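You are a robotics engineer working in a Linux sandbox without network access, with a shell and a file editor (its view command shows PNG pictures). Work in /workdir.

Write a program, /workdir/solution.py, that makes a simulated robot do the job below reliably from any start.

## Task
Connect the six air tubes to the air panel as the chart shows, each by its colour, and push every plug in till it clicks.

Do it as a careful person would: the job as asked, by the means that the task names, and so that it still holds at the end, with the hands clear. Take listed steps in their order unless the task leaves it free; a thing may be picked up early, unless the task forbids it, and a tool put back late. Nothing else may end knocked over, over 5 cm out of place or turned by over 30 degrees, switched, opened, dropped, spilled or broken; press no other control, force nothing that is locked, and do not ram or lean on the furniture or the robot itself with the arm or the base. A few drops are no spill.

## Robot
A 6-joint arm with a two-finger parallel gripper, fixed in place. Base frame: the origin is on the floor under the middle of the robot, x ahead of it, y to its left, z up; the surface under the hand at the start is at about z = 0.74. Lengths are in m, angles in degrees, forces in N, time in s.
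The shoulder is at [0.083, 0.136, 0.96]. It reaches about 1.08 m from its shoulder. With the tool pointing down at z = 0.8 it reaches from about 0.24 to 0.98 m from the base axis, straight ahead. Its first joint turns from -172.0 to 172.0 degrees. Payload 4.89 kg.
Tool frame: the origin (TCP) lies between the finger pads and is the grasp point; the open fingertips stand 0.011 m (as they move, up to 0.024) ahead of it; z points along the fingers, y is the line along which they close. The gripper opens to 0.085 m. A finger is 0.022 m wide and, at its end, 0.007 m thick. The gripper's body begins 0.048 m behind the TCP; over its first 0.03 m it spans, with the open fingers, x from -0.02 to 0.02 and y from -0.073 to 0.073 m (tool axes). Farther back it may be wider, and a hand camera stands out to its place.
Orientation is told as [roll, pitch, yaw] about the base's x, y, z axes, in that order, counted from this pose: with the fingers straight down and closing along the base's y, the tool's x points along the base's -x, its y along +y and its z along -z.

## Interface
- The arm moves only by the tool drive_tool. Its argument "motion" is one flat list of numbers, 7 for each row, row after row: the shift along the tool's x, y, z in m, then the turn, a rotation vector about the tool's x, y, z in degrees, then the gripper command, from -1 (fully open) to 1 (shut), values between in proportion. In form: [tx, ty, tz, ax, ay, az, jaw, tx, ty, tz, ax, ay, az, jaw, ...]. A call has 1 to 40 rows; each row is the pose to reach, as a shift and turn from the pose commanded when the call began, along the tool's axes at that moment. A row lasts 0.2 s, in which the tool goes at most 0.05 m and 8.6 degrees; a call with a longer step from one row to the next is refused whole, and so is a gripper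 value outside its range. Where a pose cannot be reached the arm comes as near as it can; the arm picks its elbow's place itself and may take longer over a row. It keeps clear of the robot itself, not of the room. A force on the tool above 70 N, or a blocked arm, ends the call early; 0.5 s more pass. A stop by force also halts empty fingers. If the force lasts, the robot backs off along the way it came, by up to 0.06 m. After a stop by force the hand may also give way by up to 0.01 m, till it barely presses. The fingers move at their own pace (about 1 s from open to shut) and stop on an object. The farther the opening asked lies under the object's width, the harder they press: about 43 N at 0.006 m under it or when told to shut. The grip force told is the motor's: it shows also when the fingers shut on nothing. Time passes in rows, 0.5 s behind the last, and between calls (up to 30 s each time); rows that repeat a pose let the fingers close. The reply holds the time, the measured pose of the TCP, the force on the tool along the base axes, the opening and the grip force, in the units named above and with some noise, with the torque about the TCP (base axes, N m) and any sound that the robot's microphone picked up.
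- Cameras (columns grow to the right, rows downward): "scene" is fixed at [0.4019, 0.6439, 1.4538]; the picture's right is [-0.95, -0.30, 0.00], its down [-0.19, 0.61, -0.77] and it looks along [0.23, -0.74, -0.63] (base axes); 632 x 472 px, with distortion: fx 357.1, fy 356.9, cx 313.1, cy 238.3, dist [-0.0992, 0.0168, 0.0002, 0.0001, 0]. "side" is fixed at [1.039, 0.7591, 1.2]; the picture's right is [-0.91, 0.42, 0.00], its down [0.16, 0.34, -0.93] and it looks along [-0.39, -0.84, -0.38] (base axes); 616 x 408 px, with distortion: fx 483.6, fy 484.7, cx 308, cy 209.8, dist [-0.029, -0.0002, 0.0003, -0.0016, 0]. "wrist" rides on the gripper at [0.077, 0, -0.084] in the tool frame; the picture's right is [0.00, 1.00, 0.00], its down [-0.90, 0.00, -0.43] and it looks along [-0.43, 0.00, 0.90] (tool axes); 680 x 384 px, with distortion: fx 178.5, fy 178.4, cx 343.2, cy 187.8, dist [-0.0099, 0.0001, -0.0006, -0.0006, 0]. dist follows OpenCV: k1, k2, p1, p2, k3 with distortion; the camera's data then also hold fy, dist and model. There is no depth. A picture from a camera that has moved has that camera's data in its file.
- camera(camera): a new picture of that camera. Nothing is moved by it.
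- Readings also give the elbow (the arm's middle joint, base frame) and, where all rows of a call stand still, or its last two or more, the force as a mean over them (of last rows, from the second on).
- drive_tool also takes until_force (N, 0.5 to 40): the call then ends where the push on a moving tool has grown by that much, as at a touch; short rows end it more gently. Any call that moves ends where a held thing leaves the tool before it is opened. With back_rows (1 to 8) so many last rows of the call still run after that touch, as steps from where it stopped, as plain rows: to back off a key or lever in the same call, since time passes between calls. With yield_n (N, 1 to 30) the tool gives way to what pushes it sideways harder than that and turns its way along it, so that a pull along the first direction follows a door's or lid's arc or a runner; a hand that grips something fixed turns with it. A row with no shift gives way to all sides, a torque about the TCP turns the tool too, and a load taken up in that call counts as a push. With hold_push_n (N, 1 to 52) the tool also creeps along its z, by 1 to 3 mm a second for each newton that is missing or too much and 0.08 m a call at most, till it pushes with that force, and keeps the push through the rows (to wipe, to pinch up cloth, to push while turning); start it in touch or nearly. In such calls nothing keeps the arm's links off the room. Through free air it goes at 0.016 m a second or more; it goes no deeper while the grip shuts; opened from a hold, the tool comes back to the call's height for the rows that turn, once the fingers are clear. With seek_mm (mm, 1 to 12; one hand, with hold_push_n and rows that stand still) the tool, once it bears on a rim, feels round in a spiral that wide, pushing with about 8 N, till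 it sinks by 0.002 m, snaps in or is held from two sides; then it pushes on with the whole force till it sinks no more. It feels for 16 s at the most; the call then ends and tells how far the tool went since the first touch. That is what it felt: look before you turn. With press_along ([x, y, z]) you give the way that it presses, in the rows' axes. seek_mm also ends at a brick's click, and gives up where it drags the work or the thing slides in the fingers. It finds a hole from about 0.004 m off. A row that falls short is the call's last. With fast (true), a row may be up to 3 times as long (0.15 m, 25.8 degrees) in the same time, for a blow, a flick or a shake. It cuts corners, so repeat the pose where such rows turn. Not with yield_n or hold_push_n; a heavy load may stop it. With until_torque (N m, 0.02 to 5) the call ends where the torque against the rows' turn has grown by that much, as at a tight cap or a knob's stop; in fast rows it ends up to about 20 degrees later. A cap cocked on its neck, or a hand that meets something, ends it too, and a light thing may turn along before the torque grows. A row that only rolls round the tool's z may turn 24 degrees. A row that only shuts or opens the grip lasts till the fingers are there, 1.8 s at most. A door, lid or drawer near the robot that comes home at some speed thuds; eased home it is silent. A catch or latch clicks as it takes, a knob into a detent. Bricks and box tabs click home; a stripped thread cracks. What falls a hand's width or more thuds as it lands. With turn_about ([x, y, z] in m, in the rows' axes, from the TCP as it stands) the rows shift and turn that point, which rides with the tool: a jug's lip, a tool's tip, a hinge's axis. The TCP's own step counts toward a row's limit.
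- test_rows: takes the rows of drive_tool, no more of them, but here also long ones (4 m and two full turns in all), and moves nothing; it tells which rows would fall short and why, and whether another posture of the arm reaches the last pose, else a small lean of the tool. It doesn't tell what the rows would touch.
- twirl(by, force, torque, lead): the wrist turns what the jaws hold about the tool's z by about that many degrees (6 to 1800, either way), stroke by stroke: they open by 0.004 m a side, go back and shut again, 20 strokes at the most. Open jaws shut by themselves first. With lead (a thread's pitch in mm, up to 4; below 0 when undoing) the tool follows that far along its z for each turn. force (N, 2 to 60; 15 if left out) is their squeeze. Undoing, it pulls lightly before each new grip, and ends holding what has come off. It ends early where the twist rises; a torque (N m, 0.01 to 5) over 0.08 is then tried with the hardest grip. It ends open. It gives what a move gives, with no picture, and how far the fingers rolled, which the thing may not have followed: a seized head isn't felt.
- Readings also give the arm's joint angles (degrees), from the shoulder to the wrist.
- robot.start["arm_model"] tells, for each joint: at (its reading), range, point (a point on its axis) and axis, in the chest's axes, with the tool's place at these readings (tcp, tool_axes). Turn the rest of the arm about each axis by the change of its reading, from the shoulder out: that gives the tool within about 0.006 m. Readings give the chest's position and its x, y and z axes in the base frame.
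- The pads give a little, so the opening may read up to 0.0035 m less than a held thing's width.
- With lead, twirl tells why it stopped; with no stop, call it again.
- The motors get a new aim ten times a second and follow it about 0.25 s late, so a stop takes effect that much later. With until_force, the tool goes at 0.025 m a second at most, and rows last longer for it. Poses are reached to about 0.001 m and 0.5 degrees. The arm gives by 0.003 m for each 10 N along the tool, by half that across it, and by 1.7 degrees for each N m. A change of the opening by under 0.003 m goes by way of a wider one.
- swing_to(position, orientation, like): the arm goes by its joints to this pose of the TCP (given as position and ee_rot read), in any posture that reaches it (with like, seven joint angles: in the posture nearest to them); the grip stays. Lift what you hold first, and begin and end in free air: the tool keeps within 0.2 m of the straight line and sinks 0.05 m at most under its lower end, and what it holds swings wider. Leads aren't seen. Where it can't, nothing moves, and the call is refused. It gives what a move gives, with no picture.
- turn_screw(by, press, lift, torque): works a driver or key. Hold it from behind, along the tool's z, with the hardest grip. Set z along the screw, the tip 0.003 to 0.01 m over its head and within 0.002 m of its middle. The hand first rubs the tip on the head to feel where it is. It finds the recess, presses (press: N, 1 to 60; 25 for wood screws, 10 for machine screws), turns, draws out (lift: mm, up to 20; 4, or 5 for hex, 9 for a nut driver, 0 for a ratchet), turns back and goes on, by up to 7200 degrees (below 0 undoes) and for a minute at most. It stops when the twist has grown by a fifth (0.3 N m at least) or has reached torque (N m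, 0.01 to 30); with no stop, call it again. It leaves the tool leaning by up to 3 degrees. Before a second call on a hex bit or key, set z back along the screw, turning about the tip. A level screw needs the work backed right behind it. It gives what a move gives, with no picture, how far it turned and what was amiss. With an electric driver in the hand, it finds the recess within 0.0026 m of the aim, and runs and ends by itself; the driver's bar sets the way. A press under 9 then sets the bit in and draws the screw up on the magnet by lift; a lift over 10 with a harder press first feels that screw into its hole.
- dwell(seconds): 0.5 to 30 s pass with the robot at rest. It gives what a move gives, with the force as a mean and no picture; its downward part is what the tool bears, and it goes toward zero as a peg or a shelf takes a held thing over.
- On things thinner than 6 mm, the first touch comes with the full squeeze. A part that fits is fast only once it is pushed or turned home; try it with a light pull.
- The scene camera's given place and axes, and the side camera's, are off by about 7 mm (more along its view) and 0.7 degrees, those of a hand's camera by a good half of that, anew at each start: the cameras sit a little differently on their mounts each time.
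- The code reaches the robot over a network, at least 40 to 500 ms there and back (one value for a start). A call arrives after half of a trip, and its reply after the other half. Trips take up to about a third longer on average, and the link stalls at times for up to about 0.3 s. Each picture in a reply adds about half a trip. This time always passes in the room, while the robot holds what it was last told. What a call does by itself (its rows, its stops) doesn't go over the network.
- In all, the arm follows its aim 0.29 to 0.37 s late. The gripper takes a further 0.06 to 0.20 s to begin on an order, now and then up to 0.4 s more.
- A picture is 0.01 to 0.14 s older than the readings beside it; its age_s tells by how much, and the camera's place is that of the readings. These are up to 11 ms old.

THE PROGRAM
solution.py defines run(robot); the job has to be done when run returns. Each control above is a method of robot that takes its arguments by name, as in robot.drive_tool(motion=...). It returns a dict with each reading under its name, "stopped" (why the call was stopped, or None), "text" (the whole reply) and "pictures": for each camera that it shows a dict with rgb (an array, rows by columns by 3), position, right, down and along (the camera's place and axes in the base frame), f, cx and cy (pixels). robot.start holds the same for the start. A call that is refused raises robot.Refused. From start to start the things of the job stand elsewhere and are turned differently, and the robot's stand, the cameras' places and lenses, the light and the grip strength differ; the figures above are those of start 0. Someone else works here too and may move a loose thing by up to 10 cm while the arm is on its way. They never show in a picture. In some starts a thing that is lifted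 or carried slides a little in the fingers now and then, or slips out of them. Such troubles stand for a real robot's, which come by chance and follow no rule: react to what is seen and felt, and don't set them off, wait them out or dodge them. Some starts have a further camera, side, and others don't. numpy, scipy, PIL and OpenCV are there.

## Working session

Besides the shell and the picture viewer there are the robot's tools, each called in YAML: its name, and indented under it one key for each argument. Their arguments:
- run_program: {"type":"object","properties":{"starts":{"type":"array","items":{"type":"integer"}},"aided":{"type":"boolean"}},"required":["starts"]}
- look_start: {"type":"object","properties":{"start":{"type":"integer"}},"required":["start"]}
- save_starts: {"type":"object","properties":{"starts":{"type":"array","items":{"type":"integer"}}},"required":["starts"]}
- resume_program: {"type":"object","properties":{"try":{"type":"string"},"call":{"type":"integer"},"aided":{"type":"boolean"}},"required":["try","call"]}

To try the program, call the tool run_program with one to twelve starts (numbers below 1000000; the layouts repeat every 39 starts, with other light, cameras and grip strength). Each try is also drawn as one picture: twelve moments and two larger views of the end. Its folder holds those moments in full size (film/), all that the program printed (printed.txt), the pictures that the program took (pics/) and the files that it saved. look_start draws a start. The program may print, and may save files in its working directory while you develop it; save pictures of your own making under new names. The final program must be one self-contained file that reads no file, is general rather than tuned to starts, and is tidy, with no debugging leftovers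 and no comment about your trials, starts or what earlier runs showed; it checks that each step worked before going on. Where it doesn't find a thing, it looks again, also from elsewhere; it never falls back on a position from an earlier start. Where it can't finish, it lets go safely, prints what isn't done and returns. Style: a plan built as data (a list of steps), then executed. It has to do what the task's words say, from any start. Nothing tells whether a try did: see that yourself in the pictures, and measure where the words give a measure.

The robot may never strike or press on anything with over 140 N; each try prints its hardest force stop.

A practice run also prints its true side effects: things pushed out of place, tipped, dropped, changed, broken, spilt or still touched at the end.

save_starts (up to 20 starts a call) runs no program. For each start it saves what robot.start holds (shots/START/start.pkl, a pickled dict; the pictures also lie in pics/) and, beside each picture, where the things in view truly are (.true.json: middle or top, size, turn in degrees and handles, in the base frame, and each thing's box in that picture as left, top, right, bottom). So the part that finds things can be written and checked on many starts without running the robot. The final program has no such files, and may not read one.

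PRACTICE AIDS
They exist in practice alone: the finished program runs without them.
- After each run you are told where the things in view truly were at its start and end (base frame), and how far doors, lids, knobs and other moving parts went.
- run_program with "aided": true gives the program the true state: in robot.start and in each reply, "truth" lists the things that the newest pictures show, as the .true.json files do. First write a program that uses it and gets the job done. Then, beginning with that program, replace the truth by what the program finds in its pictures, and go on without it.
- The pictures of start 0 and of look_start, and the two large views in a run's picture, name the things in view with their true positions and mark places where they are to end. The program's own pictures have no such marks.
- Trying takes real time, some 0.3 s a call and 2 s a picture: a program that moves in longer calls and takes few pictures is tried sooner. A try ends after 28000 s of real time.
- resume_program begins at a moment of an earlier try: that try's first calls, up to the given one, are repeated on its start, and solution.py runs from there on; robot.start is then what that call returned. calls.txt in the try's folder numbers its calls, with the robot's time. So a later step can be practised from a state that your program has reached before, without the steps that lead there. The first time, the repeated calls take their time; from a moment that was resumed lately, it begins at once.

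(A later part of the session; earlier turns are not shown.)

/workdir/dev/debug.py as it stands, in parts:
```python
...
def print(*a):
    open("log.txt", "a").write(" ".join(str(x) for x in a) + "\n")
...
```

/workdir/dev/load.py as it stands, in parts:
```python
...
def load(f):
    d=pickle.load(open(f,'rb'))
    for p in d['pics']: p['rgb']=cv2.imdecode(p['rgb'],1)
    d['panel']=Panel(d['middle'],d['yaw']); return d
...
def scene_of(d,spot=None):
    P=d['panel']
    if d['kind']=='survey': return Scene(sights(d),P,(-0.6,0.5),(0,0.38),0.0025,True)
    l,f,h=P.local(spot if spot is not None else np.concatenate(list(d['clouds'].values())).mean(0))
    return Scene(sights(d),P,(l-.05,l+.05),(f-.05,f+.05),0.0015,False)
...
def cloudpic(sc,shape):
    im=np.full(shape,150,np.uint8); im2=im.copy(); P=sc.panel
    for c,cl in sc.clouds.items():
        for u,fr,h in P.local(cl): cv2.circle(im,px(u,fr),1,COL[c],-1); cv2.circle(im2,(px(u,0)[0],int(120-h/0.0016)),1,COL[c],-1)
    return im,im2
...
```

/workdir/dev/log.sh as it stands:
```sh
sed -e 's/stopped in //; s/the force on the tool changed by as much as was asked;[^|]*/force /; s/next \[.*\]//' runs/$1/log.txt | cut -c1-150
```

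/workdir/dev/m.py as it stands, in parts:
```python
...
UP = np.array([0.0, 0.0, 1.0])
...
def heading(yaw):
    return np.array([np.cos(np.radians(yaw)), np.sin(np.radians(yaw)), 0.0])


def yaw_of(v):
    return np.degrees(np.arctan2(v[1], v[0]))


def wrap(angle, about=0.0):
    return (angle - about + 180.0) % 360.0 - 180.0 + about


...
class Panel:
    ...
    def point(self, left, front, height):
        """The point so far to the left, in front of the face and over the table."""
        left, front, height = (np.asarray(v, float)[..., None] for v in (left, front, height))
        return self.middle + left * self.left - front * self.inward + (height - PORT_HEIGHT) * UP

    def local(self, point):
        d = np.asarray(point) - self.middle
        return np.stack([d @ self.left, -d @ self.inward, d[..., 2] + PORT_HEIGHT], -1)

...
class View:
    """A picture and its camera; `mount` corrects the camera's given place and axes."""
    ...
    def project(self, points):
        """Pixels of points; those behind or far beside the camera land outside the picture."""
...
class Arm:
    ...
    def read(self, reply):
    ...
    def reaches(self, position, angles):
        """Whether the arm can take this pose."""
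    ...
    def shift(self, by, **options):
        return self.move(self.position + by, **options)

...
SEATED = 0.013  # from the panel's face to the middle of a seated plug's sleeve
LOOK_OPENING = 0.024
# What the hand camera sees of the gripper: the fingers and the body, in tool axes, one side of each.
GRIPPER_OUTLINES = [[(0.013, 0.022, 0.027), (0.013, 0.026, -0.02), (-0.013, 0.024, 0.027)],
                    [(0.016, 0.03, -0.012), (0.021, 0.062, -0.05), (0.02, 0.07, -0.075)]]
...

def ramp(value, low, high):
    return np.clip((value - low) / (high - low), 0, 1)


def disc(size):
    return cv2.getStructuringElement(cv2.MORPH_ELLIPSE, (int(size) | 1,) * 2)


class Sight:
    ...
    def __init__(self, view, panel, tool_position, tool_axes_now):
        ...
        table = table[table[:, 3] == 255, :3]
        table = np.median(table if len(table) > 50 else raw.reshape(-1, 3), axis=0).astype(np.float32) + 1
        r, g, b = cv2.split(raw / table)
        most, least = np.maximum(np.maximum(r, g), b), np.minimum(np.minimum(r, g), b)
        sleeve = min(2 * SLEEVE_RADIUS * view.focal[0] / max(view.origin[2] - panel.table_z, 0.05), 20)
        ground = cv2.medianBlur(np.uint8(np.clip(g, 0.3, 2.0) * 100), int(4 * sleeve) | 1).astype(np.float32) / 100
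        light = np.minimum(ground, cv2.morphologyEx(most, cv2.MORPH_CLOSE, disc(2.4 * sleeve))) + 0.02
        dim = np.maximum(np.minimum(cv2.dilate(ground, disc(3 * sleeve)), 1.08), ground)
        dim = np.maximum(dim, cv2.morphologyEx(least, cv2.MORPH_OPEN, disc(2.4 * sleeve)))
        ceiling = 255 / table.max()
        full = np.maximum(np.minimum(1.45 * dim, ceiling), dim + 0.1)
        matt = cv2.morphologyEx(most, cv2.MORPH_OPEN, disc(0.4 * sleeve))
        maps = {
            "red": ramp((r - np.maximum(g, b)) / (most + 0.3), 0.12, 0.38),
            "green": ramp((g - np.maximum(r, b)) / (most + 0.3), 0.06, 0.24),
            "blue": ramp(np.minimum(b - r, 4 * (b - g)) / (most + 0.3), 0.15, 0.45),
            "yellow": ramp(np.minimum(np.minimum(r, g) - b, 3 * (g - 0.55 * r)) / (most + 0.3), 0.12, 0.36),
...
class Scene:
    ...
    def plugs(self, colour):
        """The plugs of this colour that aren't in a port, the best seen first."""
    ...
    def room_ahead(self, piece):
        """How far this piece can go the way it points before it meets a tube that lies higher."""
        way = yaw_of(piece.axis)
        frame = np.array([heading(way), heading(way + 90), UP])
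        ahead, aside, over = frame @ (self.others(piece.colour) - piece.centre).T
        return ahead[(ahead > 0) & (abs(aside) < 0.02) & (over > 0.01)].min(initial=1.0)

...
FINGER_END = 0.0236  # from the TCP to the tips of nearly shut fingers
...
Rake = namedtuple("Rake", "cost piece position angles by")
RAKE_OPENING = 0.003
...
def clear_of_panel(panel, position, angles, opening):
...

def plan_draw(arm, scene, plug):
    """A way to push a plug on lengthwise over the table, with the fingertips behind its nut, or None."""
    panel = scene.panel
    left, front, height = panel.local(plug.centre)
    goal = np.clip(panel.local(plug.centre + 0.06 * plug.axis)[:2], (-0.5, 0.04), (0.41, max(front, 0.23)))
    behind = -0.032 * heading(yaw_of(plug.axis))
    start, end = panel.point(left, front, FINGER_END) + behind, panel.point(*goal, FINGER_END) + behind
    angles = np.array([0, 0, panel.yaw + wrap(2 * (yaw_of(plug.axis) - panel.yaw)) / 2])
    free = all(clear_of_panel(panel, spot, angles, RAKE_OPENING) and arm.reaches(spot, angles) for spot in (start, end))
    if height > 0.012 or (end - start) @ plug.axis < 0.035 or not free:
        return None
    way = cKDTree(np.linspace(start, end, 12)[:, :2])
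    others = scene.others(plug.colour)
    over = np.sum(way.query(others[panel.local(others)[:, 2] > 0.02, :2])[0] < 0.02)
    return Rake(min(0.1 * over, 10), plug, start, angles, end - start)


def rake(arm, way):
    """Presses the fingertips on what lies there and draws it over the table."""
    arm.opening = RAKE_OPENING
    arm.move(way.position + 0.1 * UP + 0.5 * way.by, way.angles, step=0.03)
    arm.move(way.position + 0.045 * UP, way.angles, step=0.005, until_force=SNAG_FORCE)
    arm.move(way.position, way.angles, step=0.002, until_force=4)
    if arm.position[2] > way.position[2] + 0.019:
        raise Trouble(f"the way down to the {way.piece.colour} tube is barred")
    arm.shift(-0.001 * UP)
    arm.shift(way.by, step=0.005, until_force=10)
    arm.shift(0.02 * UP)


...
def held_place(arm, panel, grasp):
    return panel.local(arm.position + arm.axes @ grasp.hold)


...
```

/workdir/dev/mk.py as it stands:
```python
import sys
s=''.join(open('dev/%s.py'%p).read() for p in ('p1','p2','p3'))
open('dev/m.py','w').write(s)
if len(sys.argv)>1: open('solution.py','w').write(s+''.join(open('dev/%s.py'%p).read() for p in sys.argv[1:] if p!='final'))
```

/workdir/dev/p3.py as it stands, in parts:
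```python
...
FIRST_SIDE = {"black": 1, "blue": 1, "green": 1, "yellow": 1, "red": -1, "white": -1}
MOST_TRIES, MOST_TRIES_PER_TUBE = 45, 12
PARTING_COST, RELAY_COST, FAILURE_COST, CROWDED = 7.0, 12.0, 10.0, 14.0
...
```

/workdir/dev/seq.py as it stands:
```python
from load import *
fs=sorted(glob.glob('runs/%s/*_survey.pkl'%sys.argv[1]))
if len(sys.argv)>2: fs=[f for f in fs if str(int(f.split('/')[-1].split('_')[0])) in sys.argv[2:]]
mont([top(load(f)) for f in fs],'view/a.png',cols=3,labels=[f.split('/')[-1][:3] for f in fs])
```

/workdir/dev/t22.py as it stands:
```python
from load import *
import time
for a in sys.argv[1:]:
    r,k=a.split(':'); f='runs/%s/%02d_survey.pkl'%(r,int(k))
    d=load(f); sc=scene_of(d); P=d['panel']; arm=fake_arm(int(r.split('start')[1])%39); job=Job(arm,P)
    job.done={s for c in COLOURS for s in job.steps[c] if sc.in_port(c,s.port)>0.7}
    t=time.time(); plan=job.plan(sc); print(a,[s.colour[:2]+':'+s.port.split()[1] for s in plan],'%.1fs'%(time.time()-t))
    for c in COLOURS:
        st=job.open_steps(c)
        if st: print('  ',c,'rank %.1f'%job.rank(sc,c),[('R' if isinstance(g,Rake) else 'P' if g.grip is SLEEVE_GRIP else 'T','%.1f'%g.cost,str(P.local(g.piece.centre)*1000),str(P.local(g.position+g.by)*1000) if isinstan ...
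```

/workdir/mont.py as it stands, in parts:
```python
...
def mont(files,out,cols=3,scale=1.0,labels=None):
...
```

View /workdir/view/a.png

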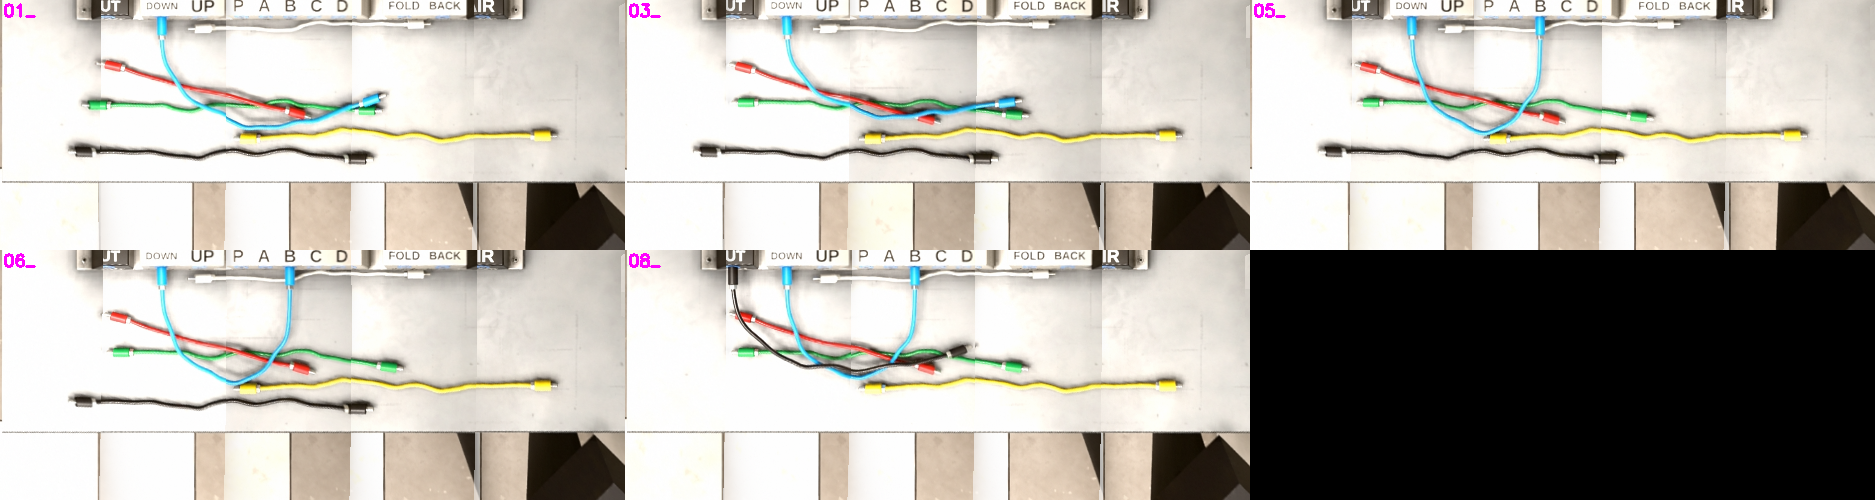

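```bash
cd /workdir && python3 - <<'E'
def rep(old,new):
    global s
    assert s.count(old)==1,old
    s=s.replace(old,new)
s=open('dev/p3.py').read()
a=s.index("def plan_draw"); b=s.index("def rake(")
s=s[:a]+'''def plan_draw(arm, scene, plug):
    """A way to push a plug on lengthwise over the table, or None. The fingertips go behind its nut,
    or on its sleeve if another tube lies there."""
    panel, others = scene.panel, scene.others(plug.colour)
    left, front, height = panel.local(plug.centre)
    goal = np.clip(panel.local(plug.centre + 0.06 * plug.axis)[:2], (-0.5, 0.04), (0.41, max(front, 0.23)))
    by = panel.point(*goal, height) - plug.centre
    ahead, aside, over = frame_of(plug) @ (others - plug.centre).T
    crossed = np.any((abs(ahead + 0.032) < 0.013) & (abs(aside) < 0.009) & (over > -0.002))
    position = panel.point(left, front, FINGER_END) - (0.004 if crossed else 0.032) * frame_of(plug)[0]
    angles = np.array([0, 0, panel.yaw + wrap(2 * (yaw_of(plug.axis) - panel.yaw)) / 2])
    if height > 0.012 or by @ plug.axis < 0.035:
        return None
    for spot in (position, position + by):
        if not (clear_of_panel(panel, spot, angles, RAKE_OPENING) and arm.reaches(spot, angles)):
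            return None
    loops = np.sum((abs(ahead - 0.015) < 0.06) & (abs(aside) < 0.02) & (over > 0.013))
    return Rake(min(0.1 * loops, 10) + crossed, plug, position, angles, by)


'''+s[b:]
rep("arm.shift(way.by, step=0.005, until_force=10)","arm.shift(way.by, step=0.004, until_force=8)")
open('dev/p3.py','w').write(s)
s=open('dev/p2.py').read()
rep("""        way = yaw_of(piece.axis)
        frame = np.array([heading(way), heading(way + 90), UP])
        ahead, aside, over = frame @ (self.others(piece.colour) - piece.centre).T
""","""        ahead, aside, over = frame_of(piece) @ (self.others(piece.colour) - piece.centre).T
""")
rep("""def ramp(value, low, high):""",'''def frame_of(piece):
    """Level axes, as rows: the way that this piece points, its left and up."""
    return np.array([heading(yaw_of(piece.axis)), heading(yaw_of(piece.axis) + 90), UP])


def ramp(value, low, high):''')
rep("cv2.morphologyEx(least, cv2.MORPH_OPEN, disc(2.4 * sleeve))","cv2.morphologyEx(least, cv2.MORPH_OPEN, disc(WD * sleeve))")
rep("LOOK_OPENING = 0.024\n","LOOK_OPENING = 0.024\nWD = 2.4\n")
open('dev/p2.py','w').write(s)
E
python3 dev/mk.py; cat > dev/t42.py <<'E'
from load import *
import m
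fs=['runs/029_start267/%02d_survey.pkl'%n for n in (1,12,15,16,19,22,26,43)]+['runs/031_start267/%02d_survey.pkl'%n for n in (5,)]+sorted(glob.glob('runs/02[89]_*/01_survey.pkl'))[:12]
ims=[]
for f in fs:
    d=load(f); out=[]
    for w in (2.4,1.7,1.4):
        m.WD=w; sc=scene_of(d)
        out.append('%5d %-22s'%(len(sc.clouds['white']),' '.join('%.2f'%p.fit for p in sc.plugs('white'))))
        if f in (fs[0],fs[5],fs[8]): ims.append(cloudpic(sc,(250,625,3))[0])
    print(f[5:-11],*out)
mont(ims,'view/a.png',cols=3)
E
python3 dev/t42.py
```

```text
029_start267/01  1149 0.86                     931 0.86                     632 0.86                  
029_start267/12   682 0.81                     660 0.81                     660 0.81                  
029_start267/15   629 1.05 0.62                620 1.04 0.62                520 0.93 0.65 0.62        
029_start267/16  1118 0.82 0.62               1118 0.82 0.62               1055 0.82 0.62             
029_start267/19   611 1.13 0.61                611 1.13 0.61                480 0.94 0.61             
029_start267/22  1034 0.76 0.61               1034 0.76 0.61                962 0.76 0.61             
029_start267/26   533 0.76                     533 0.76                     527 0.76                  
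029_start267/43  1021 0.86 0.66               1021 0.86 0.66               1021 0.86 0.66             
031_start267/05  1570 0.86                    1449 0.86                     614 0.86                  
028_start237/01   732 0.93 0.89                732 0.93 0.89                732 0.94 0.89             
028_start238/01   829 0.87 0.86 0.61           829 0.87 0.86 0.61           829 0.87 0.86 0.61        
028_start242/01   560 0.91 0.88                560 0.91 0.88                560 0.91 0.88             
028_start248/01   793 0.95 0.91                793 0.95 0.91                793 0.95 0.91             
028_start251/01   877 0.98 0.81                877 0.98 0.81                877 0.98 0.81             
028_start258/01   750 0.93 0.90                750 0.93 0.90                750 0.93 0.90             
028_start259/01   437 0.96                     437 0.96                     437 0.96                  
028_start270/01   731 0.96 0.82                731 0.96 0.82                731 0.97 0.82             
029_start235/01   843 0.99 0.92 0.62           816 0.99 0.92 0.63           808 0.99 0.92             
029_start244/01   591 0.95 0.89 0.63           591 0.95 0.89 0.63           591 0.95 0.89 0.63        
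029_start252/01   654 0.96 0.91                654 0.96 0.91                654 0.96 0.91             
029_start256/01   644 0.89 0.86                644 0.89 0.86                642 0.89 0.86             
```

View /workdir/view/a.png

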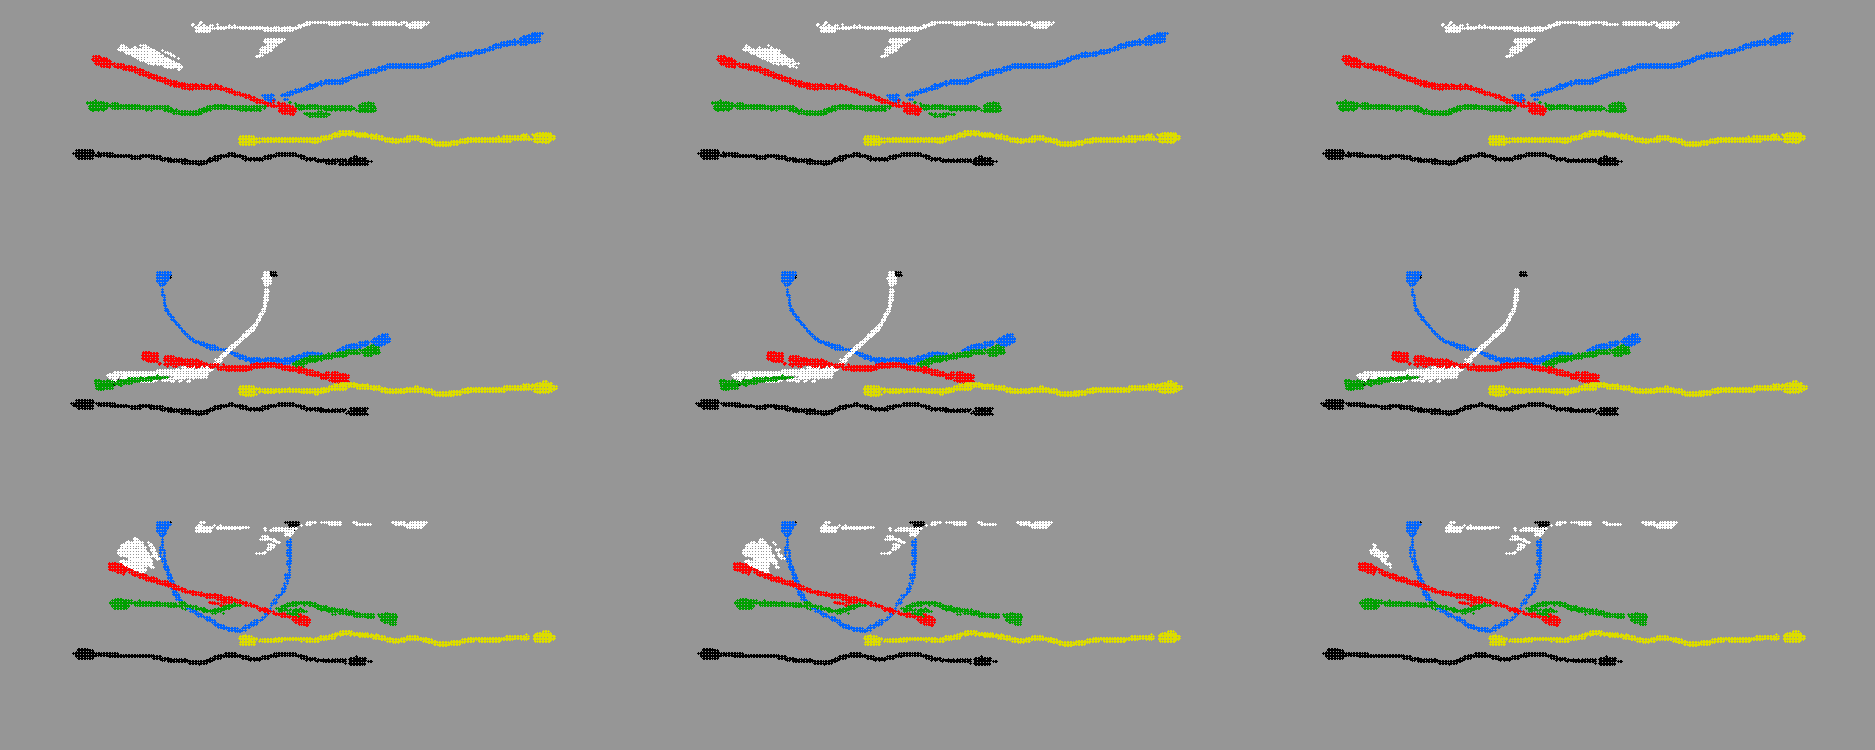

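```bash
cd /workdir && sed -i 's/disc(WD \* sleeve)/disc(2.4 * sleeve)/; /^WD = 2.4$/d' dev/p2.py && sed -i 's/^MOST_TRIES, MOST_TRIES_PER_TUBE = 45, 12/MOST_TRIES, MOST_TRIES_PER_TUBE = 55, 14/' dev/p3.py && python3 dev/mk.py debug && python3 dev/t22.py 029_start267:43 030_start267:3 | cut -c1-200
```

```text
029_start267:43 ['bl:B', 'wh:UP', 'gr:BACK', 'gr:C'] 0.0s
   blue rank 7.4 [('P', '11.6', '[-118.7  117.2    6.2]', (-74, '[-14.   0.]', '[-5.   0.  20.7]'))]
   white rank 4.1 [('P', '3.5', '[296.4 186.4  10.8]', (94, '[18.  -6.3]', '[-5.   0.  20.2]')), ('P', '23.3', '[177.  171.3  11.8]', (93, '[-28.    5.1]', '[-5.   0.  20.8]'))]
   green rank 5.4 [('P', '11.9', '[307.9 201.3   6.7]', (96, '[-14.   0.]', '[ 4.   0.  20.7]')), ('R', '18.0', '[307.9 201.3   6.7]', '[363.6 207.6  23.6]')]
030_start267:3 ['bl:B', 'bl:OUT', 'bl:P', 'wh:A', 'wh:UP', 're:FOLD', 're:E', 'gr:BACK', 'gr:C', 'ye:AIR', 'ye:D'] 0.0s
   black rank -6.8 [('P', '0.0', '[344.7 216.7   5.5]', (88, '[0. 0.]', '[-5.   0.  17.5]')), ('P', '0.0', '[-92.4 228.6   6.3]', (-92, '[0. 0.]', '[-5.   0.  17.5]'))]
   blue rank 4.5 [('P', '6.9', '[-115.6  137.5    7.5]', (-76, '[-14.   0.]', '[-5.   0.  20.7]'))]
   white rank -8.5 [('R', '16.1', '[107.3  13.9   3. ]', '[107.3  75.9  23.1]'), ('R', '16.6', '[21.3 17.1  3.4]', '[21.3 77.  23.1]')]
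   red rank 0.1 [('P', '0.0', '[293.   77.    5.6]', (74, '[0. 0.]', '[-5.   0.  17.5]')), ('P', '9.8', '[ -3.2 151.3   6.5]', (-102, '[-14.   0.]', '[-5.   0.  21.2]'))]
   green rank 3.9 [('P', '7.8', '[299.6 138.4   5.9]', (88, '[0. 0.]', '[-5.   0.  17.5]')), ('P', '14.1', '[-130.   152.     6.1]', (-91, '[14.  0.]', '[-5.   0.  21.2]'))]
   yellow rank 0.0 [('P', '1.6', '[-388.4  190.1    6. ]', (-89, '[-10.   0.]', '[-5.  0. 20.]')), ('P', '7.3', '[ 83.6 194.8   5.9]', (91, '[0. 0.]', '[-5.   0.  17.5]'))]
```

run_program:
  starts: [267,250,253,254,257,260,262,263]

```text
start 267: the program ran to its end; ended at 1863 s after 813 calls; force stops 0; side effects: none; picture: runs/032_start267/film.png
truly, at the start (base frame, m): black air tube middle [0.632, 0.169, 0.743]; black plug middle [0.793, 0.321, 0.747], turned -52.0 degrees; black plug middle [0.472, 0.017, 0.747], turned 135.0 degrees; blue air tube middle [0.534, -0.133, 0.744]; blue plug middle [0.648, 0.053, 0.747], turned -32.0 degrees; blue plug middle [0.416, -0.316, 0.747], turned 148.0 degrees; white air tube middle [0.682, -0.082, 0.744]; white plug middle [0.801, 0.043, 0.747], turned -43.0 degrees; white plug middle [0.562, -0.206, 0.747], turned 136.0 degrees; red air tube middle [0.743, 0.116, 0.755]; red plug middle [0.876, 0.195, 0.747], turned -60.0 degrees; red plug middle [0.61, 0.038, 0.748], turned 78.0 degrees; green air tube middle [0.676, 0.099, 0.743]; green plug middle [0.832, 0.251, 0.747], turned -24.0 degrees; green plug middle [0.522, -0.055, 0.747], turned 131.0 degrees; yellow air tube middle [0.456, -0.05, 0.743]
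truly, at the end (base frame, m): black air tube middle [0.757, 0.145, 0.768]; black plug middle [0.905, 0.141, 0.776], turned 42.0 degrees; black plug middle [0.754, -0.009, 0.776], turned -131.0 degrees; blue air tube middle [0.701, 0.086, 0.764]; blue plug middle [0.705, -0.058, 0.776], turned 43.0 degrees; blue plug middle [0.85, 0.087, 0.776], turned -120.0 degrees; white air tube middle [0.706, 0.068, 0.774]; white plug middle [0.73, -0.034, 0.776], turned -135.0 degrees; white plug middle [0.811, 0.048, 0.776], turned -135.0 degrees; red air tube middle [0.547, -0.099, 0.776]; red plug middle [0.574, -0.189, 0.776], turned 47.0 degrees; red plug middle [0.631, -0.132, 0.776], turned 45.0 degrees; green air tube middle [0.537, -0.077, 0.766]; green plug middle [0.68, -0.083, 0.776], turned 76.0 degrees; green plug middle [0.536, -0.228, 0.776], turned -105.0 degrees; yellow air tube middle [0.486, -0.118, 0.768]
All twelve plugs clicked in. rounds 20 1550 s

start 250: the program ran to its end; ended at 1543 s after 718 calls; force stops 0; side effects: none; picture: runs/032_start250/film.png
truly, at the start (base frame, m): black air tube middle [0.664, -0.033, 0.743]; black plug middle [0.83, 0.114, 0.747], turned -54.0 degrees; black plug middle [0.499, -0.18, 0.747], turned 133.0 degrees; blue air tube middle [0.609, -0.224, 0.743]; blue plug middle [0.758, -0.066, 0.747], turned -44.0 degrees; blue plug middle [0.461, -0.383, 0.747], turned -45.0 degrees; white air tube middle [0.677, -0.24, 0.744]; white plug middle [0.806, -0.126, 0.747], turned 136.0 degrees; white plug middle [0.547, -0.354, 0.747], turned -60.0 degrees; red air tube middle [0.747, -0.125, 0.744]; red plug middle [0.862, -0.021, 0.747], turned 135.0 degrees; red plug middle [0.632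, -0.229, 0.747], turned -49.0 degrees; green air tube middle [0.704, -0.073, 0.743]; green plug middle [0.862, 0.077, 0.747], turned -54.0 degrees; green plug middle [0.545, -0.221, 0.747], turned 138.0 degrees; yellow air tube middle [0.588, -0.157, 0.743]
truly, at the end (base frame, m): black air tube middle [0.827, 0.004, 0.769]; black plug middle [0.975, 0.0, 0.776], turned -138.0 degrees; black plug middle [0.825, -0.15, 0.776], turned -131.0 degrees; blue air tube middle [0.776, -0.05, 0.776]; blue plug middle [0.776, -0.2, 0.776], turned -132.0 degrees; blue plug middle [0.921, -0.055, 0.776], turned -136.0 degrees; white air tube middle [0.782, -0.068, 0.768]; white plug middle [0.882, -0.094, 0.776], turned -135.0 degrees; white plug middle [0.801, -0.175, 0.776], turned -134.0 degrees; red air tube middle [0.611, -0.247, 0.772]; red plug middle [0.702, -0.274, 0.776], turned -139.0 degrees; red plug middle [0.645, -0.331, 0.776], turned -134.0 degrees; green air tube middle [0.608, -0.219, 0.762]; green plug middle [0.606, -0.369, 0.776], turned 46.0 degrees; green plug middle [0.751, -0.225, 0.775], turned -144.0 degrees; yellow air tube middle [0.557, -0.26, 0.764]
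All twelve plugs clicked in. rounds 17 1329 s

start 253: the program ran to its end; ended at 1725 s after 834 calls; force stops 0; side effects: none; picture: runs/032_start253/film.png
truly, at the start (base frame, m): black air tube middle [0.604, 0.01, 0.743]; black plug middle [0.752, 0.175, 0.747], turned -47.0 degrees; black plug middle [0.456, -0.155, 0.747], turned 139.0 degrees; blue air tube middle [0.63, -0.177, 0.743]; blue plug middle [0.799, -0.039, 0.747], turned 131.0 degrees; blue plug middle [0.456, -0.307, 0.747], turned -54.0 degrees; white air tube middle [0.587, -0.296, 0.744]; white plug middle [0.708, -0.174, 0.747], turned 139.0 degrees; white plug middle [0.465, -0.419, 0.747], turned 145.0 degrees; red air tube middle [0.731, -0.094, 0.746]; red plug middle [0.83, 0.025, 0.747], turned 141.0 degrees; red plug middle [0.64, -0.22, 0.747], turned -37.0 degrees; green air tube middle [0.684, -0.087, 0.751]; green plug middle [0.787, 0.105, 0.747], turned 150.0 degrees; green plug middle [0.606, -0.289, 0.748], turned -19.0 degrees; yellow air tube middle [0.548, -0.139, 0.743]
truly, at the end (base frame, m): black air tube middle [0.757, 0.003, 0.767]; black plug middle [0.905, 0.0, 0.776], turned 48.0 degrees; black plug middle [0.755, -0.15, 0.776], turned 45.0 degrees; blue air tube middle [0.7, -0.055, 0.771]; blue plug middle [0.85, -0.055, 0.776], turned -134.0 degrees; blue plug middle [0.705, -0.2, 0.776], turned -125.0 degrees; white air tube middle [0.711, -0.068, 0.765]; white plug middle [0.811, -0.093, 0.776], turned 46.0 degrees; white plug middle [0.73, -0.175, 0.776], turned 44.0 degrees; red air tube middle [0.541, -0.246, 0.77]; red plug middle [0.574, -0.331, 0.776], turned 46.0 degrees; red plug middle [0.631, -0.273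, 0.776], turned 43.0 degrees; green air tube middle [0.536, -0.221, 0.767]; green plug middle [0.681, -0.224, 0.776], turned 45.0 degrees; green plug middle [0.536, -0.369, 0.776], turned 45.0 degrees; yellow air tube middle [0.492, -0.255, 0.772]
All twelve plugs clicked in. rounds 21 1501 s

start 254: the program ran to its end; ended at 1349 s after 664 calls; force stops 0; side effects: none; picture: runs/032_start254/film.png
truly, at the start (base frame, m): black air tube middle [0.521, -0.066, 0.743]; black plug middle [0.678, 0.09, 0.747], turned -50.0 degrees; black plug middle [0.365, -0.223, 0.747], turned 136.0 degrees; blue air tube middle [0.55, -0.194, 0.743]; blue plug middle [0.716, -0.053, 0.747], turned -51.0 degrees; blue plug middle [0.384, -0.335, 0.747], turned -51.0 degrees; white air tube middle [0.594, -0.28, 0.744]; white plug middle [0.718, -0.16, 0.747], turned 136.0 degrees; white plug middle [0.468, -0.398, 0.747], turned -47.0 degrees; red air tube middle [0.69, -0.129, 0.744]; red plug middle [0.806, -0.026, 0.747], turned 133.0 degrees; red plug middle [0.574, -0.231, 0.747], turned -48.0 degrees; green air tube middle [0.723, -0.022, 0.743]; green plug middle [0.9, 0.106, 0.747], turned -61.0 degrees; green plug middle [0.547, -0.149, 0.747], turned 130.0 degrees; yellow air tube middle [0.488, -0.157, 0.743]
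truly, at the end (base frame, m): black air tube middle [0.757, 0.003, 0.768]; black plug middle [0.905, 0.0, 0.776], turned -139.0 degrees; black plug middle [0.755, -0.15, 0.776], turned -133.0 degrees; blue air tube middle [0.7, -0.056, 0.772]; blue plug middle [0.705, -0.2, 0.776], turned -176.0 degrees; blue plug middle [0.85, -0.055, 0.776], turned 38.0 degrees; white air tube middle [0.711, -0.068, 0.767]; white plug middle [0.811, -0.094, 0.776], turned 45.0 degrees; white plug middle [0.73, -0.175, 0.776], turned 50.0 degrees; red air tube middle [0.541, -0.247, 0.771]; red plug middle [0.631, -0.274, 0.776], turned -134.0 degrees; red plug middle [0.574, -0.331, 0.776], turned 51.0 degrees; green air tube middle [0.537, -0.219, 0.769]; green plug middle [0.68, -0.225, 0.776], turned -143.0 degrees; green plug middle [0.535, -0.369, 0.776], turned -127.0 degrees; yellow air tube middle [0.486, -0.26, 0.763]
All twelve plugs clicked in. rounds 15 1281 s

start 257: the program ran to its end; ended at 1475 s after 631 calls; force stops 0; side effects: none; picture: runs/032_start257/film.png
truly, at the start (base frame, m): black air tube middle [0.722, 0.043, 0.749]; black plug middle [0.828, 0.238, 0.747], turned -28.0 degrees; black plug middle [0.605, -0.145, 0.747], turned 148.0 degrees; blue air tube middle [0.542, -0.139, 0.748]; blue plug middle [0.615, 0.066, 0.747], turned -17.0 degrees; blue plug middle [0.444, -0.332, 0.747], turned 150.0 degrees; white air tube middle [0.655, -0.122, 0.749]; white plug middle [0.798, -0.026, 0.747], turned 128.0 degrees; white plug middle [0.504, -0.203, 0.748], turned -99.0 degrees; red air tube middle [0.801, 0.042, 0.744]; red plug middle [0.913, 0.149, 0.747], turned -50.0 degrees; red plug middle [0.695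, -0.071, 0.747], turned 142.0 degrees; green air tube middle [0.621, 0.041, 0.743]; green plug middle [0.768, 0.2, 0.747], turned -45.0 degrees; green plug middle [0.482, -0.127, 0.747], turned 144.0 degrees; yellow air tube middle [0.61, -0.08, 0.743]
truly, at the end (base frame, m): black air tube middle [0.791, 0.109, 0.768]; black plug middle [0.94, 0.106, 0.776], turned -135.0 degrees; black plug middle [0.79, -0.044, 0.776], turned -135.0 degrees; blue air tube middle [0.741, 0.055, 0.77]; blue plug middle [0.741, -0.094, 0.776], turned -136.0 degrees; blue plug middle [0.885, 0.051, 0.776], turned -135.0 degrees; white air tube middle [0.746, 0.039, 0.772]; white plug middle [0.765, -0.069, 0.776], turned 67.0 degrees; white plug middle [0.847, 0.013, 0.776], turned -78.0 degrees; red air tube middle [0.576, -0.14, 0.77]; red plug middle [0.609, -0.225, 0.776], turned -140.0 degrees; red plug middle [0.667, -0.167, 0.776], turned -139.0 degrees; green air tube middle [0.573, -0.112, 0.766]; green plug middle [0.716, -0.118, 0.776], turned 63.0 degrees; green plug middle [0.571, -0.263, 0.776], turned -96.0 degrees; yellow air tube middle [0.523, -0.153, 0.768]
All twelve plugs clicked in. rounds 14 1274 s

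start 260: the program ran to its end; ended at 1642 s after 818 calls; force stops 0; side effects: air green a on the floor; air green b on the floor; picture: runs/032_start260/film.png
truly, at the start (base frame, m): black air tube middle [0.748, -0.021, 0.749]; black plug middle [0.845, 0.177, 0.747], turned 158.0 degrees; black plug middle [0.649, -0.218, 0.749], turned -20.0 degrees; blue air tube middle [0.778, -0.101, 0.743]; blue plug middle [0.928, 0.056, 0.747], turned -45.0 degrees; blue plug middle [0.627, -0.258, 0.747], turned -48.0 degrees; white air tube middle [0.677, -0.161, 0.744]; white plug middle [0.786, -0.027, 0.747], turned 144.0 degrees; white plug middle [0.565, -0.293, 0.747], turned -44.0 degrees; red air tube middle [0.847, 0.012, 0.747]; red plug middle [0.917, 0.15, 0.747], turned 152.0 degrees; red plug middle [0.779, -0.127, 0.748], turned -51.0 degrees; green air tube middle [0.71, -0.087, 0.748]; green plug middle [0.825, 0.096, 0.747], turned -33.0 degrees; green plug middle [0.581, -0.259, 0.747], turned 137.0 degrees; yellow air tube middle [0.573, -0.061, 0.743]
truly, at the end (base frame, m): black air tube middle [0.827, 0.072, 0.771]; black plug middle [0.976, 0.071, 0.776], turned 45.0 degrees; black plug middle [0.825, -0.079, 0.777], turned 44.0 degrees; blue air tube middle [0.771, 0.015, 0.766]; blue plug middle [0.921, 0.016, 0.776], turned 29.0 degrees; blue plug middle [0.776, -0.129, 0.776], turned -134.0 degrees; white air tube middle [0.782, 0.004, 0.768]; white plug middle [0.801, -0.104, 0.776], turned -132.0 degrees; white plug middle [0.882, -0.023, 0.776], turned -148.0 degrees; red air tube middle [0.611, -0.175, 0.77]; red plug middle [0.645, -0.26, 0.776], turned 45.0 degrees; red plug middle [0.702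, -0.203, 0.776], turned 45.0 degrees; green air tube middle [0.512, 0.261, 0.004]; green plug middle [0.476, 0.047, 0.007], turned -4.0 degrees; green plug middle [0.581, 0.465, 0.007], turned 155.0 degrees; yellow air tube middle [0.557, -0.189, 0.764]
Not done: green to VALVE C, green to FLAP BACK. rounds 25 1374 s

start 262: the program ran to its end; ended at 1291 s after 591 calls; force stops 0; side effects: none; picture: runs/032_start262/film.png
truly, at the start (base frame, m): black air tube middle [0.575, -0.004, 0.746]; black plug middle [0.736, 0.148, 0.747], turned 137.0 degrees; black plug middle [0.403, -0.143, 0.747], turned -55.0 degrees; blue air tube middle [0.698, -0.12, 0.743]; blue plug middle [0.872, 0.009, 0.747], turned 132.0 degrees; blue plug middle [0.511, -0.232, 0.747], turned -62.0 degrees; white air tube middle [0.686, -0.193, 0.744]; white plug middle [0.81, -0.073, 0.747], turned 134.0 degrees; white plug middle [0.563, -0.315, 0.747], turned -46.0 degrees; red air tube middle [0.819, -0.048, 0.746]; red plug middle [0.937, 0.052, 0.747], turned 132.0 degrees; red plug middle [0.7, -0.148, 0.747], turned -52.0 degrees; green air tube middle [0.63, -0.145, 0.746]; green plug middle [0.739, 0.043, 0.747], turned -30.0 degrees; green plug middle [0.517, -0.331, 0.747], turned 149.0 degrees; yellow air tube middle [0.638, 0.038, 0.743]
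truly, at the end (base frame, m): black air tube middle [0.828, 0.075, 0.769]; black plug middle [0.976, 0.071, 0.776], turned 43.0 degrees; black plug middle [0.825, -0.079, 0.777], turned -100.0 degrees; blue air tube middle [0.77, 0.015, 0.765]; blue plug middle [0.776, -0.129, 0.776], turned 47.0 degrees; blue plug middle [0.92, 0.016, 0.776], turned 53.0 degrees; white air tube middle [0.781, 0.001, 0.768]; white plug middle [0.882, -0.023, 0.776], turned 39.0 degrees; white plug middle [0.8, -0.105, 0.776], turned 46.0 degrees; red air tube middle [0.613, -0.173, 0.772]; red plug middle [0.645, -0.26, 0.776], turned 47.0 degrees; red plug middle [0.702, -0.202, 0.776], turned 42.0 degrees; green air tube middle [0.608, -0.148, 0.765]; green plug middle [0.606, -0.299, 0.776], turned 48.0 degrees; green plug middle [0.751, -0.154, 0.776], turned 46.0 degrees; yellow air tube middle [0.556, -0.19, 0.767]
All twelve plugs clicked in. rounds 13 1215 s

start 263: the program ran to its end; ended at 1249 s after 590 calls; force stops 0; side effects: none; picture: runs/032_start263/film.png
truly, at the start (base frame, m): black air tube middle [0.56, 0.024, 0.743]; black plug middle [0.714, 0.184, 0.747], turned -49.0 degrees; black plug middle [0.407, -0.135, 0.747], turned 137.0 degrees; blue air tube middle [0.539, -0.158, 0.743]; blue plug middle [0.695, -0.009, 0.747], turned 140.0 degrees; blue plug middle [0.362, -0.283, 0.747], turned -60.0 degrees; white air tube middle [0.51, -0.254, 0.744]; white plug middle [0.64, -0.14, 0.747], turned 136.0 degrees; white plug middle [0.381, -0.368, 0.747], turned -60.0 degrees; red air tube middle [0.69, -0.121, 0.744]; red plug middle [0.797, -0.009, 0.747], turned 138.0 degrees; red plug middle [0.581, -0.231, 0.747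], turned -45.0 degrees; green air tube middle [0.7, 0.015, 0.743]; green plug middle [0.878, 0.14, 0.747], turned -62.0 degrees; green plug middle [0.523, -0.111, 0.747], turned 131.0 degrees; yellow air tube middle [0.559, -0.041, 0.743]
truly, at the end (base frame, m): black air tube middle [0.721, 0.039, 0.767]; black plug middle [0.87, 0.035, 0.776], turned -132.0 degrees; black plug middle [0.719, -0.115, 0.776], turned -135.0 degrees; blue air tube middle [0.665, -0.019, 0.77]; blue plug middle [0.67, -0.164, 0.776], turned 49.0 degrees; blue plug middle [0.815, -0.019, 0.776], turned 48.0 degrees; white air tube middle [0.676, -0.032, 0.766]; white plug middle [0.776, -0.058, 0.776], turned -136.0 degrees; white plug middle [0.694, -0.14, 0.775], turned -146.0 degrees; red air tube middle [0.505, -0.211, 0.771]; red plug middle [0.539, -0.295, 0.776], turned 47.0 degrees; red plug middle [0.596, -0.238, 0.776], turned 44.0 degrees; green air tube middle [0.502, -0.184, 0.765]; green plug middle [0.5, -0.334, 0.776], turned -149.0 degrees; green plug middle [0.645, -0.189, 0.776], turned 17.0 degrees; yellow air tube middle [0.451, -0.224, 0.767]
All twelve plugs clicked in. rounds 13 1187 s
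```

```bash
cd /workdir; sh dev/log.sh 032_start260 | head -60; ls runs/032_start260 | grep survey | tr '\n' ' '; python3 dev/seq.py 032_start260 1 2 3 4 5 6 7 8 9 10 11 12 13 14 15 16 17
```

```text
01 red FLAP FOLD call 39  
   pick plug [311.7 107.    6.4] fit 1.00 turn 108 pitch -2.2 cost 0.6 rp [0. 0.] open 22.0 [-5.   0.  17.5]
   push True [-0.2 12.2  0.7] roll -0 w 13.5
03 red VALVE E call 82  
   pick plug [-107.3  306.2   -5.7] fit 0.97 turn 163 pitch 14.6 cost 9.7 rp [10.  14.6] open 18.5 [ 4.   0.  17.5]
   push False [-0.1 15.5  3.5] roll 0 w 13.8
   regrip
   push True [ 0.5 10.2  0.9] roll 1 w 13.4
05 blue PRESS DOWN call 127  
   pick plug [252.7  59.6   6.5] fit 1.02 turn 95 pitch -2.5 cost 0.1 rp [0. 0.] open 22.0 [-5.   0.  17.5]
   push True [-0.1 12.4  0.4] roll 0 w 13.8
07 blue VALVE B call 172  
   pick plug [-125.3  115.6   22.8] fit 1.03 turn -76 pitch 2.1 cost 0.2 rp [0.  2.1] open 22.0 [-5.   0.  17.5]
   push True [-0.1 12.2  0.9] roll 0 w 13.5
09 white VALVE A call 212  
   pick plug [93. 75.  7.] fit 1.03 turn 95 pitch 0.8 cost 0.5 rp [0. 0.] open 22.0 [-5.   0.  17.5]
   push True [ 0.1 12.7 -0. ] roll -0 w 14.2
11 white PRESS UP call 255  
   pick plug [130.  333.  -27.6] fit 1.13 turn 163 pitch 30.6 cost 0.0 rp [ 0.  30.6] open 22.0 [-5.   0.  17.5]
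   push True [ 0.  10.6  1.2] roll -1 w 13.6
13 yellow VALVE D call 295  
   pick plug [-313.5  220.7    6.9] fit 1.01 turn -95 pitch -0.6 cost 0.0 rp [0. 0.] open 22.0 [-5.   0.  17.5]
   push True [-0.1 12.3  0.5] roll -0 w 14.0
15 yellow EJECTOR AIR call 340  
   pick plug [-415.1  176.9    6.9] fit 1.01 turn -79 pitch -0.5 cost 0.1 rp [0. 0.] open 22.0 [-5.   0.  17.5]
   push True [ 0.1 12.3  0.7] roll -1 w 13.6
17 black REGULATOR OUT call 380  
   pick plug [418.6 218.    6.2] fit 1.04 turn 111 pitch -0.7 cost 0.2 rp [0. 0.] open 22.0 [-5.   0.  17.5]
     ! call 393 ['lift_out', 'carry']  | heard thud, thud F [-1.4 -0.6 -0.4] [313.  170.3 498.4]
   push True [ 0.2 12.   0.1] roll 8 w 14.1
19 black VALVE P call 424  
   pick TUBE [283.2 241.8  11.3] fit 1.00 turn -171 pitch 22.5 cost 11.4 rp [  0.  -22.5] open 20.0 [ 0.   0.  16.2]
   hold [ 1.   0.  18.6] width 4.8
     ! call 432 ['set_down'] row 11: force | heard None F [ 0.2 -0.2  1.9] [156.6 150.3  30.4]
   set down [155.5 150.4  11.7]
20 black VALVE P call 455  
   pick plug [-32.8 181.1   5.9] fit 1.01 turn -88 pitch 0.2 cost 0.0 rp [0. 0.] open 22.0 [-5.   0.  17.5]
   push True [-0.1 11.5  0.7] roll -1 w 14.1
22 green VALVE C call 495  
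VALVE C: no way is seen to take the green tube
23 green VALVE C call 518  
VALVE C: no way is seen to take the green tube
24 green VALVE C call 541  
VALVE C: no way is seen to take the green tube
25 green VALVE C call 564  
VALVE C: no way is seen to take the green tube
26 green VALVE C call 587  
VALVE C: no way is seen to take the green tube
27 green VALVE C call 610  
VALVE C: no way is seen to take the green tube
28 green VALVE C call 633  
VALVE C: no way is seen to take the green tube
29 green VALVE C call 656  
VALVE C: no way is seen to take the green tube
30 green VALVE C call 679  
VALVE C: no way is seen to take the green tube
31 green VALVE C call 702  
VALVE C: no way is seen to take the green tube
32 green VALVE C call 725  
VALVE C: no way is seen to take the green tube
01_survey.pkl 03_survey.pkl 05_survey.pkl 07_survey.pkl 09_survey.pkl 11_survey.pkl 13_survey.pkl 15_survey.pkl 17_survey.pkl 19_survey.pkl 20_survey.pkl 22_survey.pkl 23_survey.pkl 24_survey.pkl 25_survey.pkl 26_survey.pkl 27_survey.pkl 28_survey.pkl 29_survey.pkl 30_survey.pkl 31_survey.pkl 32_survey.pkl 33_survey.pkl 34_survey.pkl 35_survey.pkl 36_survey.pkl 
```

View /workdir/view/a.png

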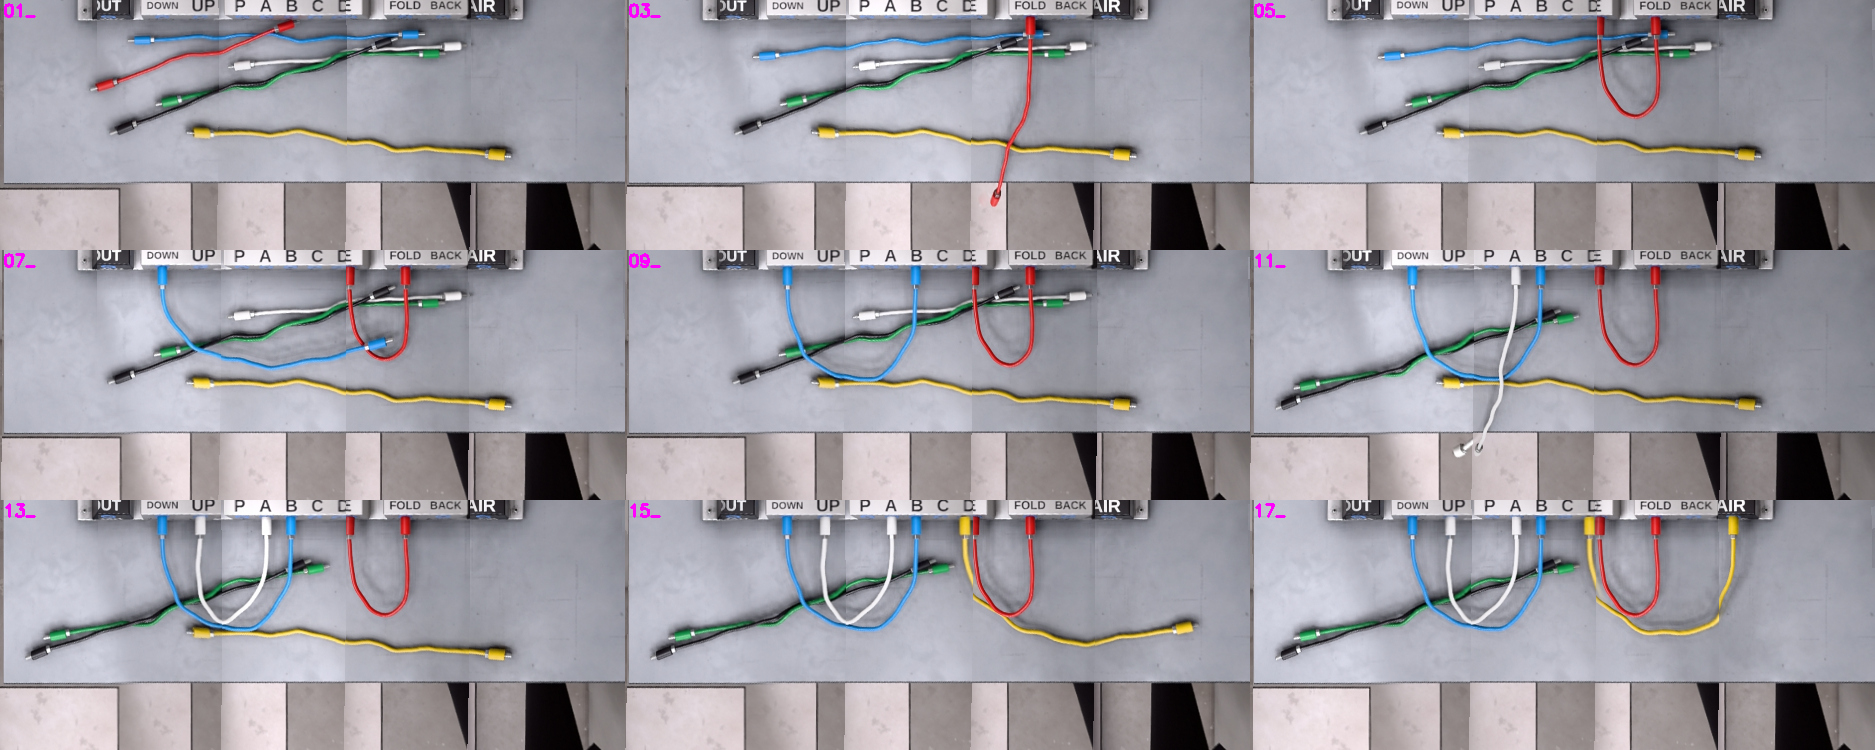

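```bash
cd /workdir && cat > dev/expL.py <<'E'

_shots = []
_carry = carry
def carry(arm, panel, grasp, path, gently=False, rest=1):
    if traceback.extract_stack()[-2].name not in ("lift_out", "lay_out"):
        return _carry(arm, panel, grasp, path, gently, rest)
    pts = []
    for p in path:
        if pts and p[0][2] - pts[-1][0][2] > 0.15:
            a = pts[-1]
            pts += [(tuple(np.add(a[0], np.subtract(p[0], a[0]) * k)), a[1] + (p[1] - a[1]) * k, a[2] * (1 - k) if len(a) > 2 else 0) for k in (1 / 3, 2 / 3)]
        pts.append(p)
    for p in pts:
        _carry(arm, panel, grasp, [p], gently, rest)
        pics = arm.robot.camera(camera="scene")["pictures"]["scene"]
        v = View(pics); x, y = v.project(panel.point(0.15, 0.15, 0.12)).astype(int)
        im = cv2.copyMakeBorder(pics["rgb"][..., ::-1].copy(), 200, 200, 200, 200, 0)[y + 200 - 140:y + 200 + 130, x + 200 - 130:x + 200 + 130]
        _shots.append(cv2.resize(im, None, fx=1.4, fy=1.4, interpolation=cv2.INTER_CUBIC))
        print("   at", held_place(arm, panel, grasp) * 1000, "F", arm.force)
        ims = _shots + [_shots[0] * 0] * (-len(_shots) % 5)
        cv2.imwrite("lift.png", np.vstack([np.hstack(ims[i:i + 5]) for i in range(0, len(ims), 5)]))
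E
echo "032 260 1" > dev/resume.txt && python3 dev/mk.py debug expR expL
```

```text
(no output)
```

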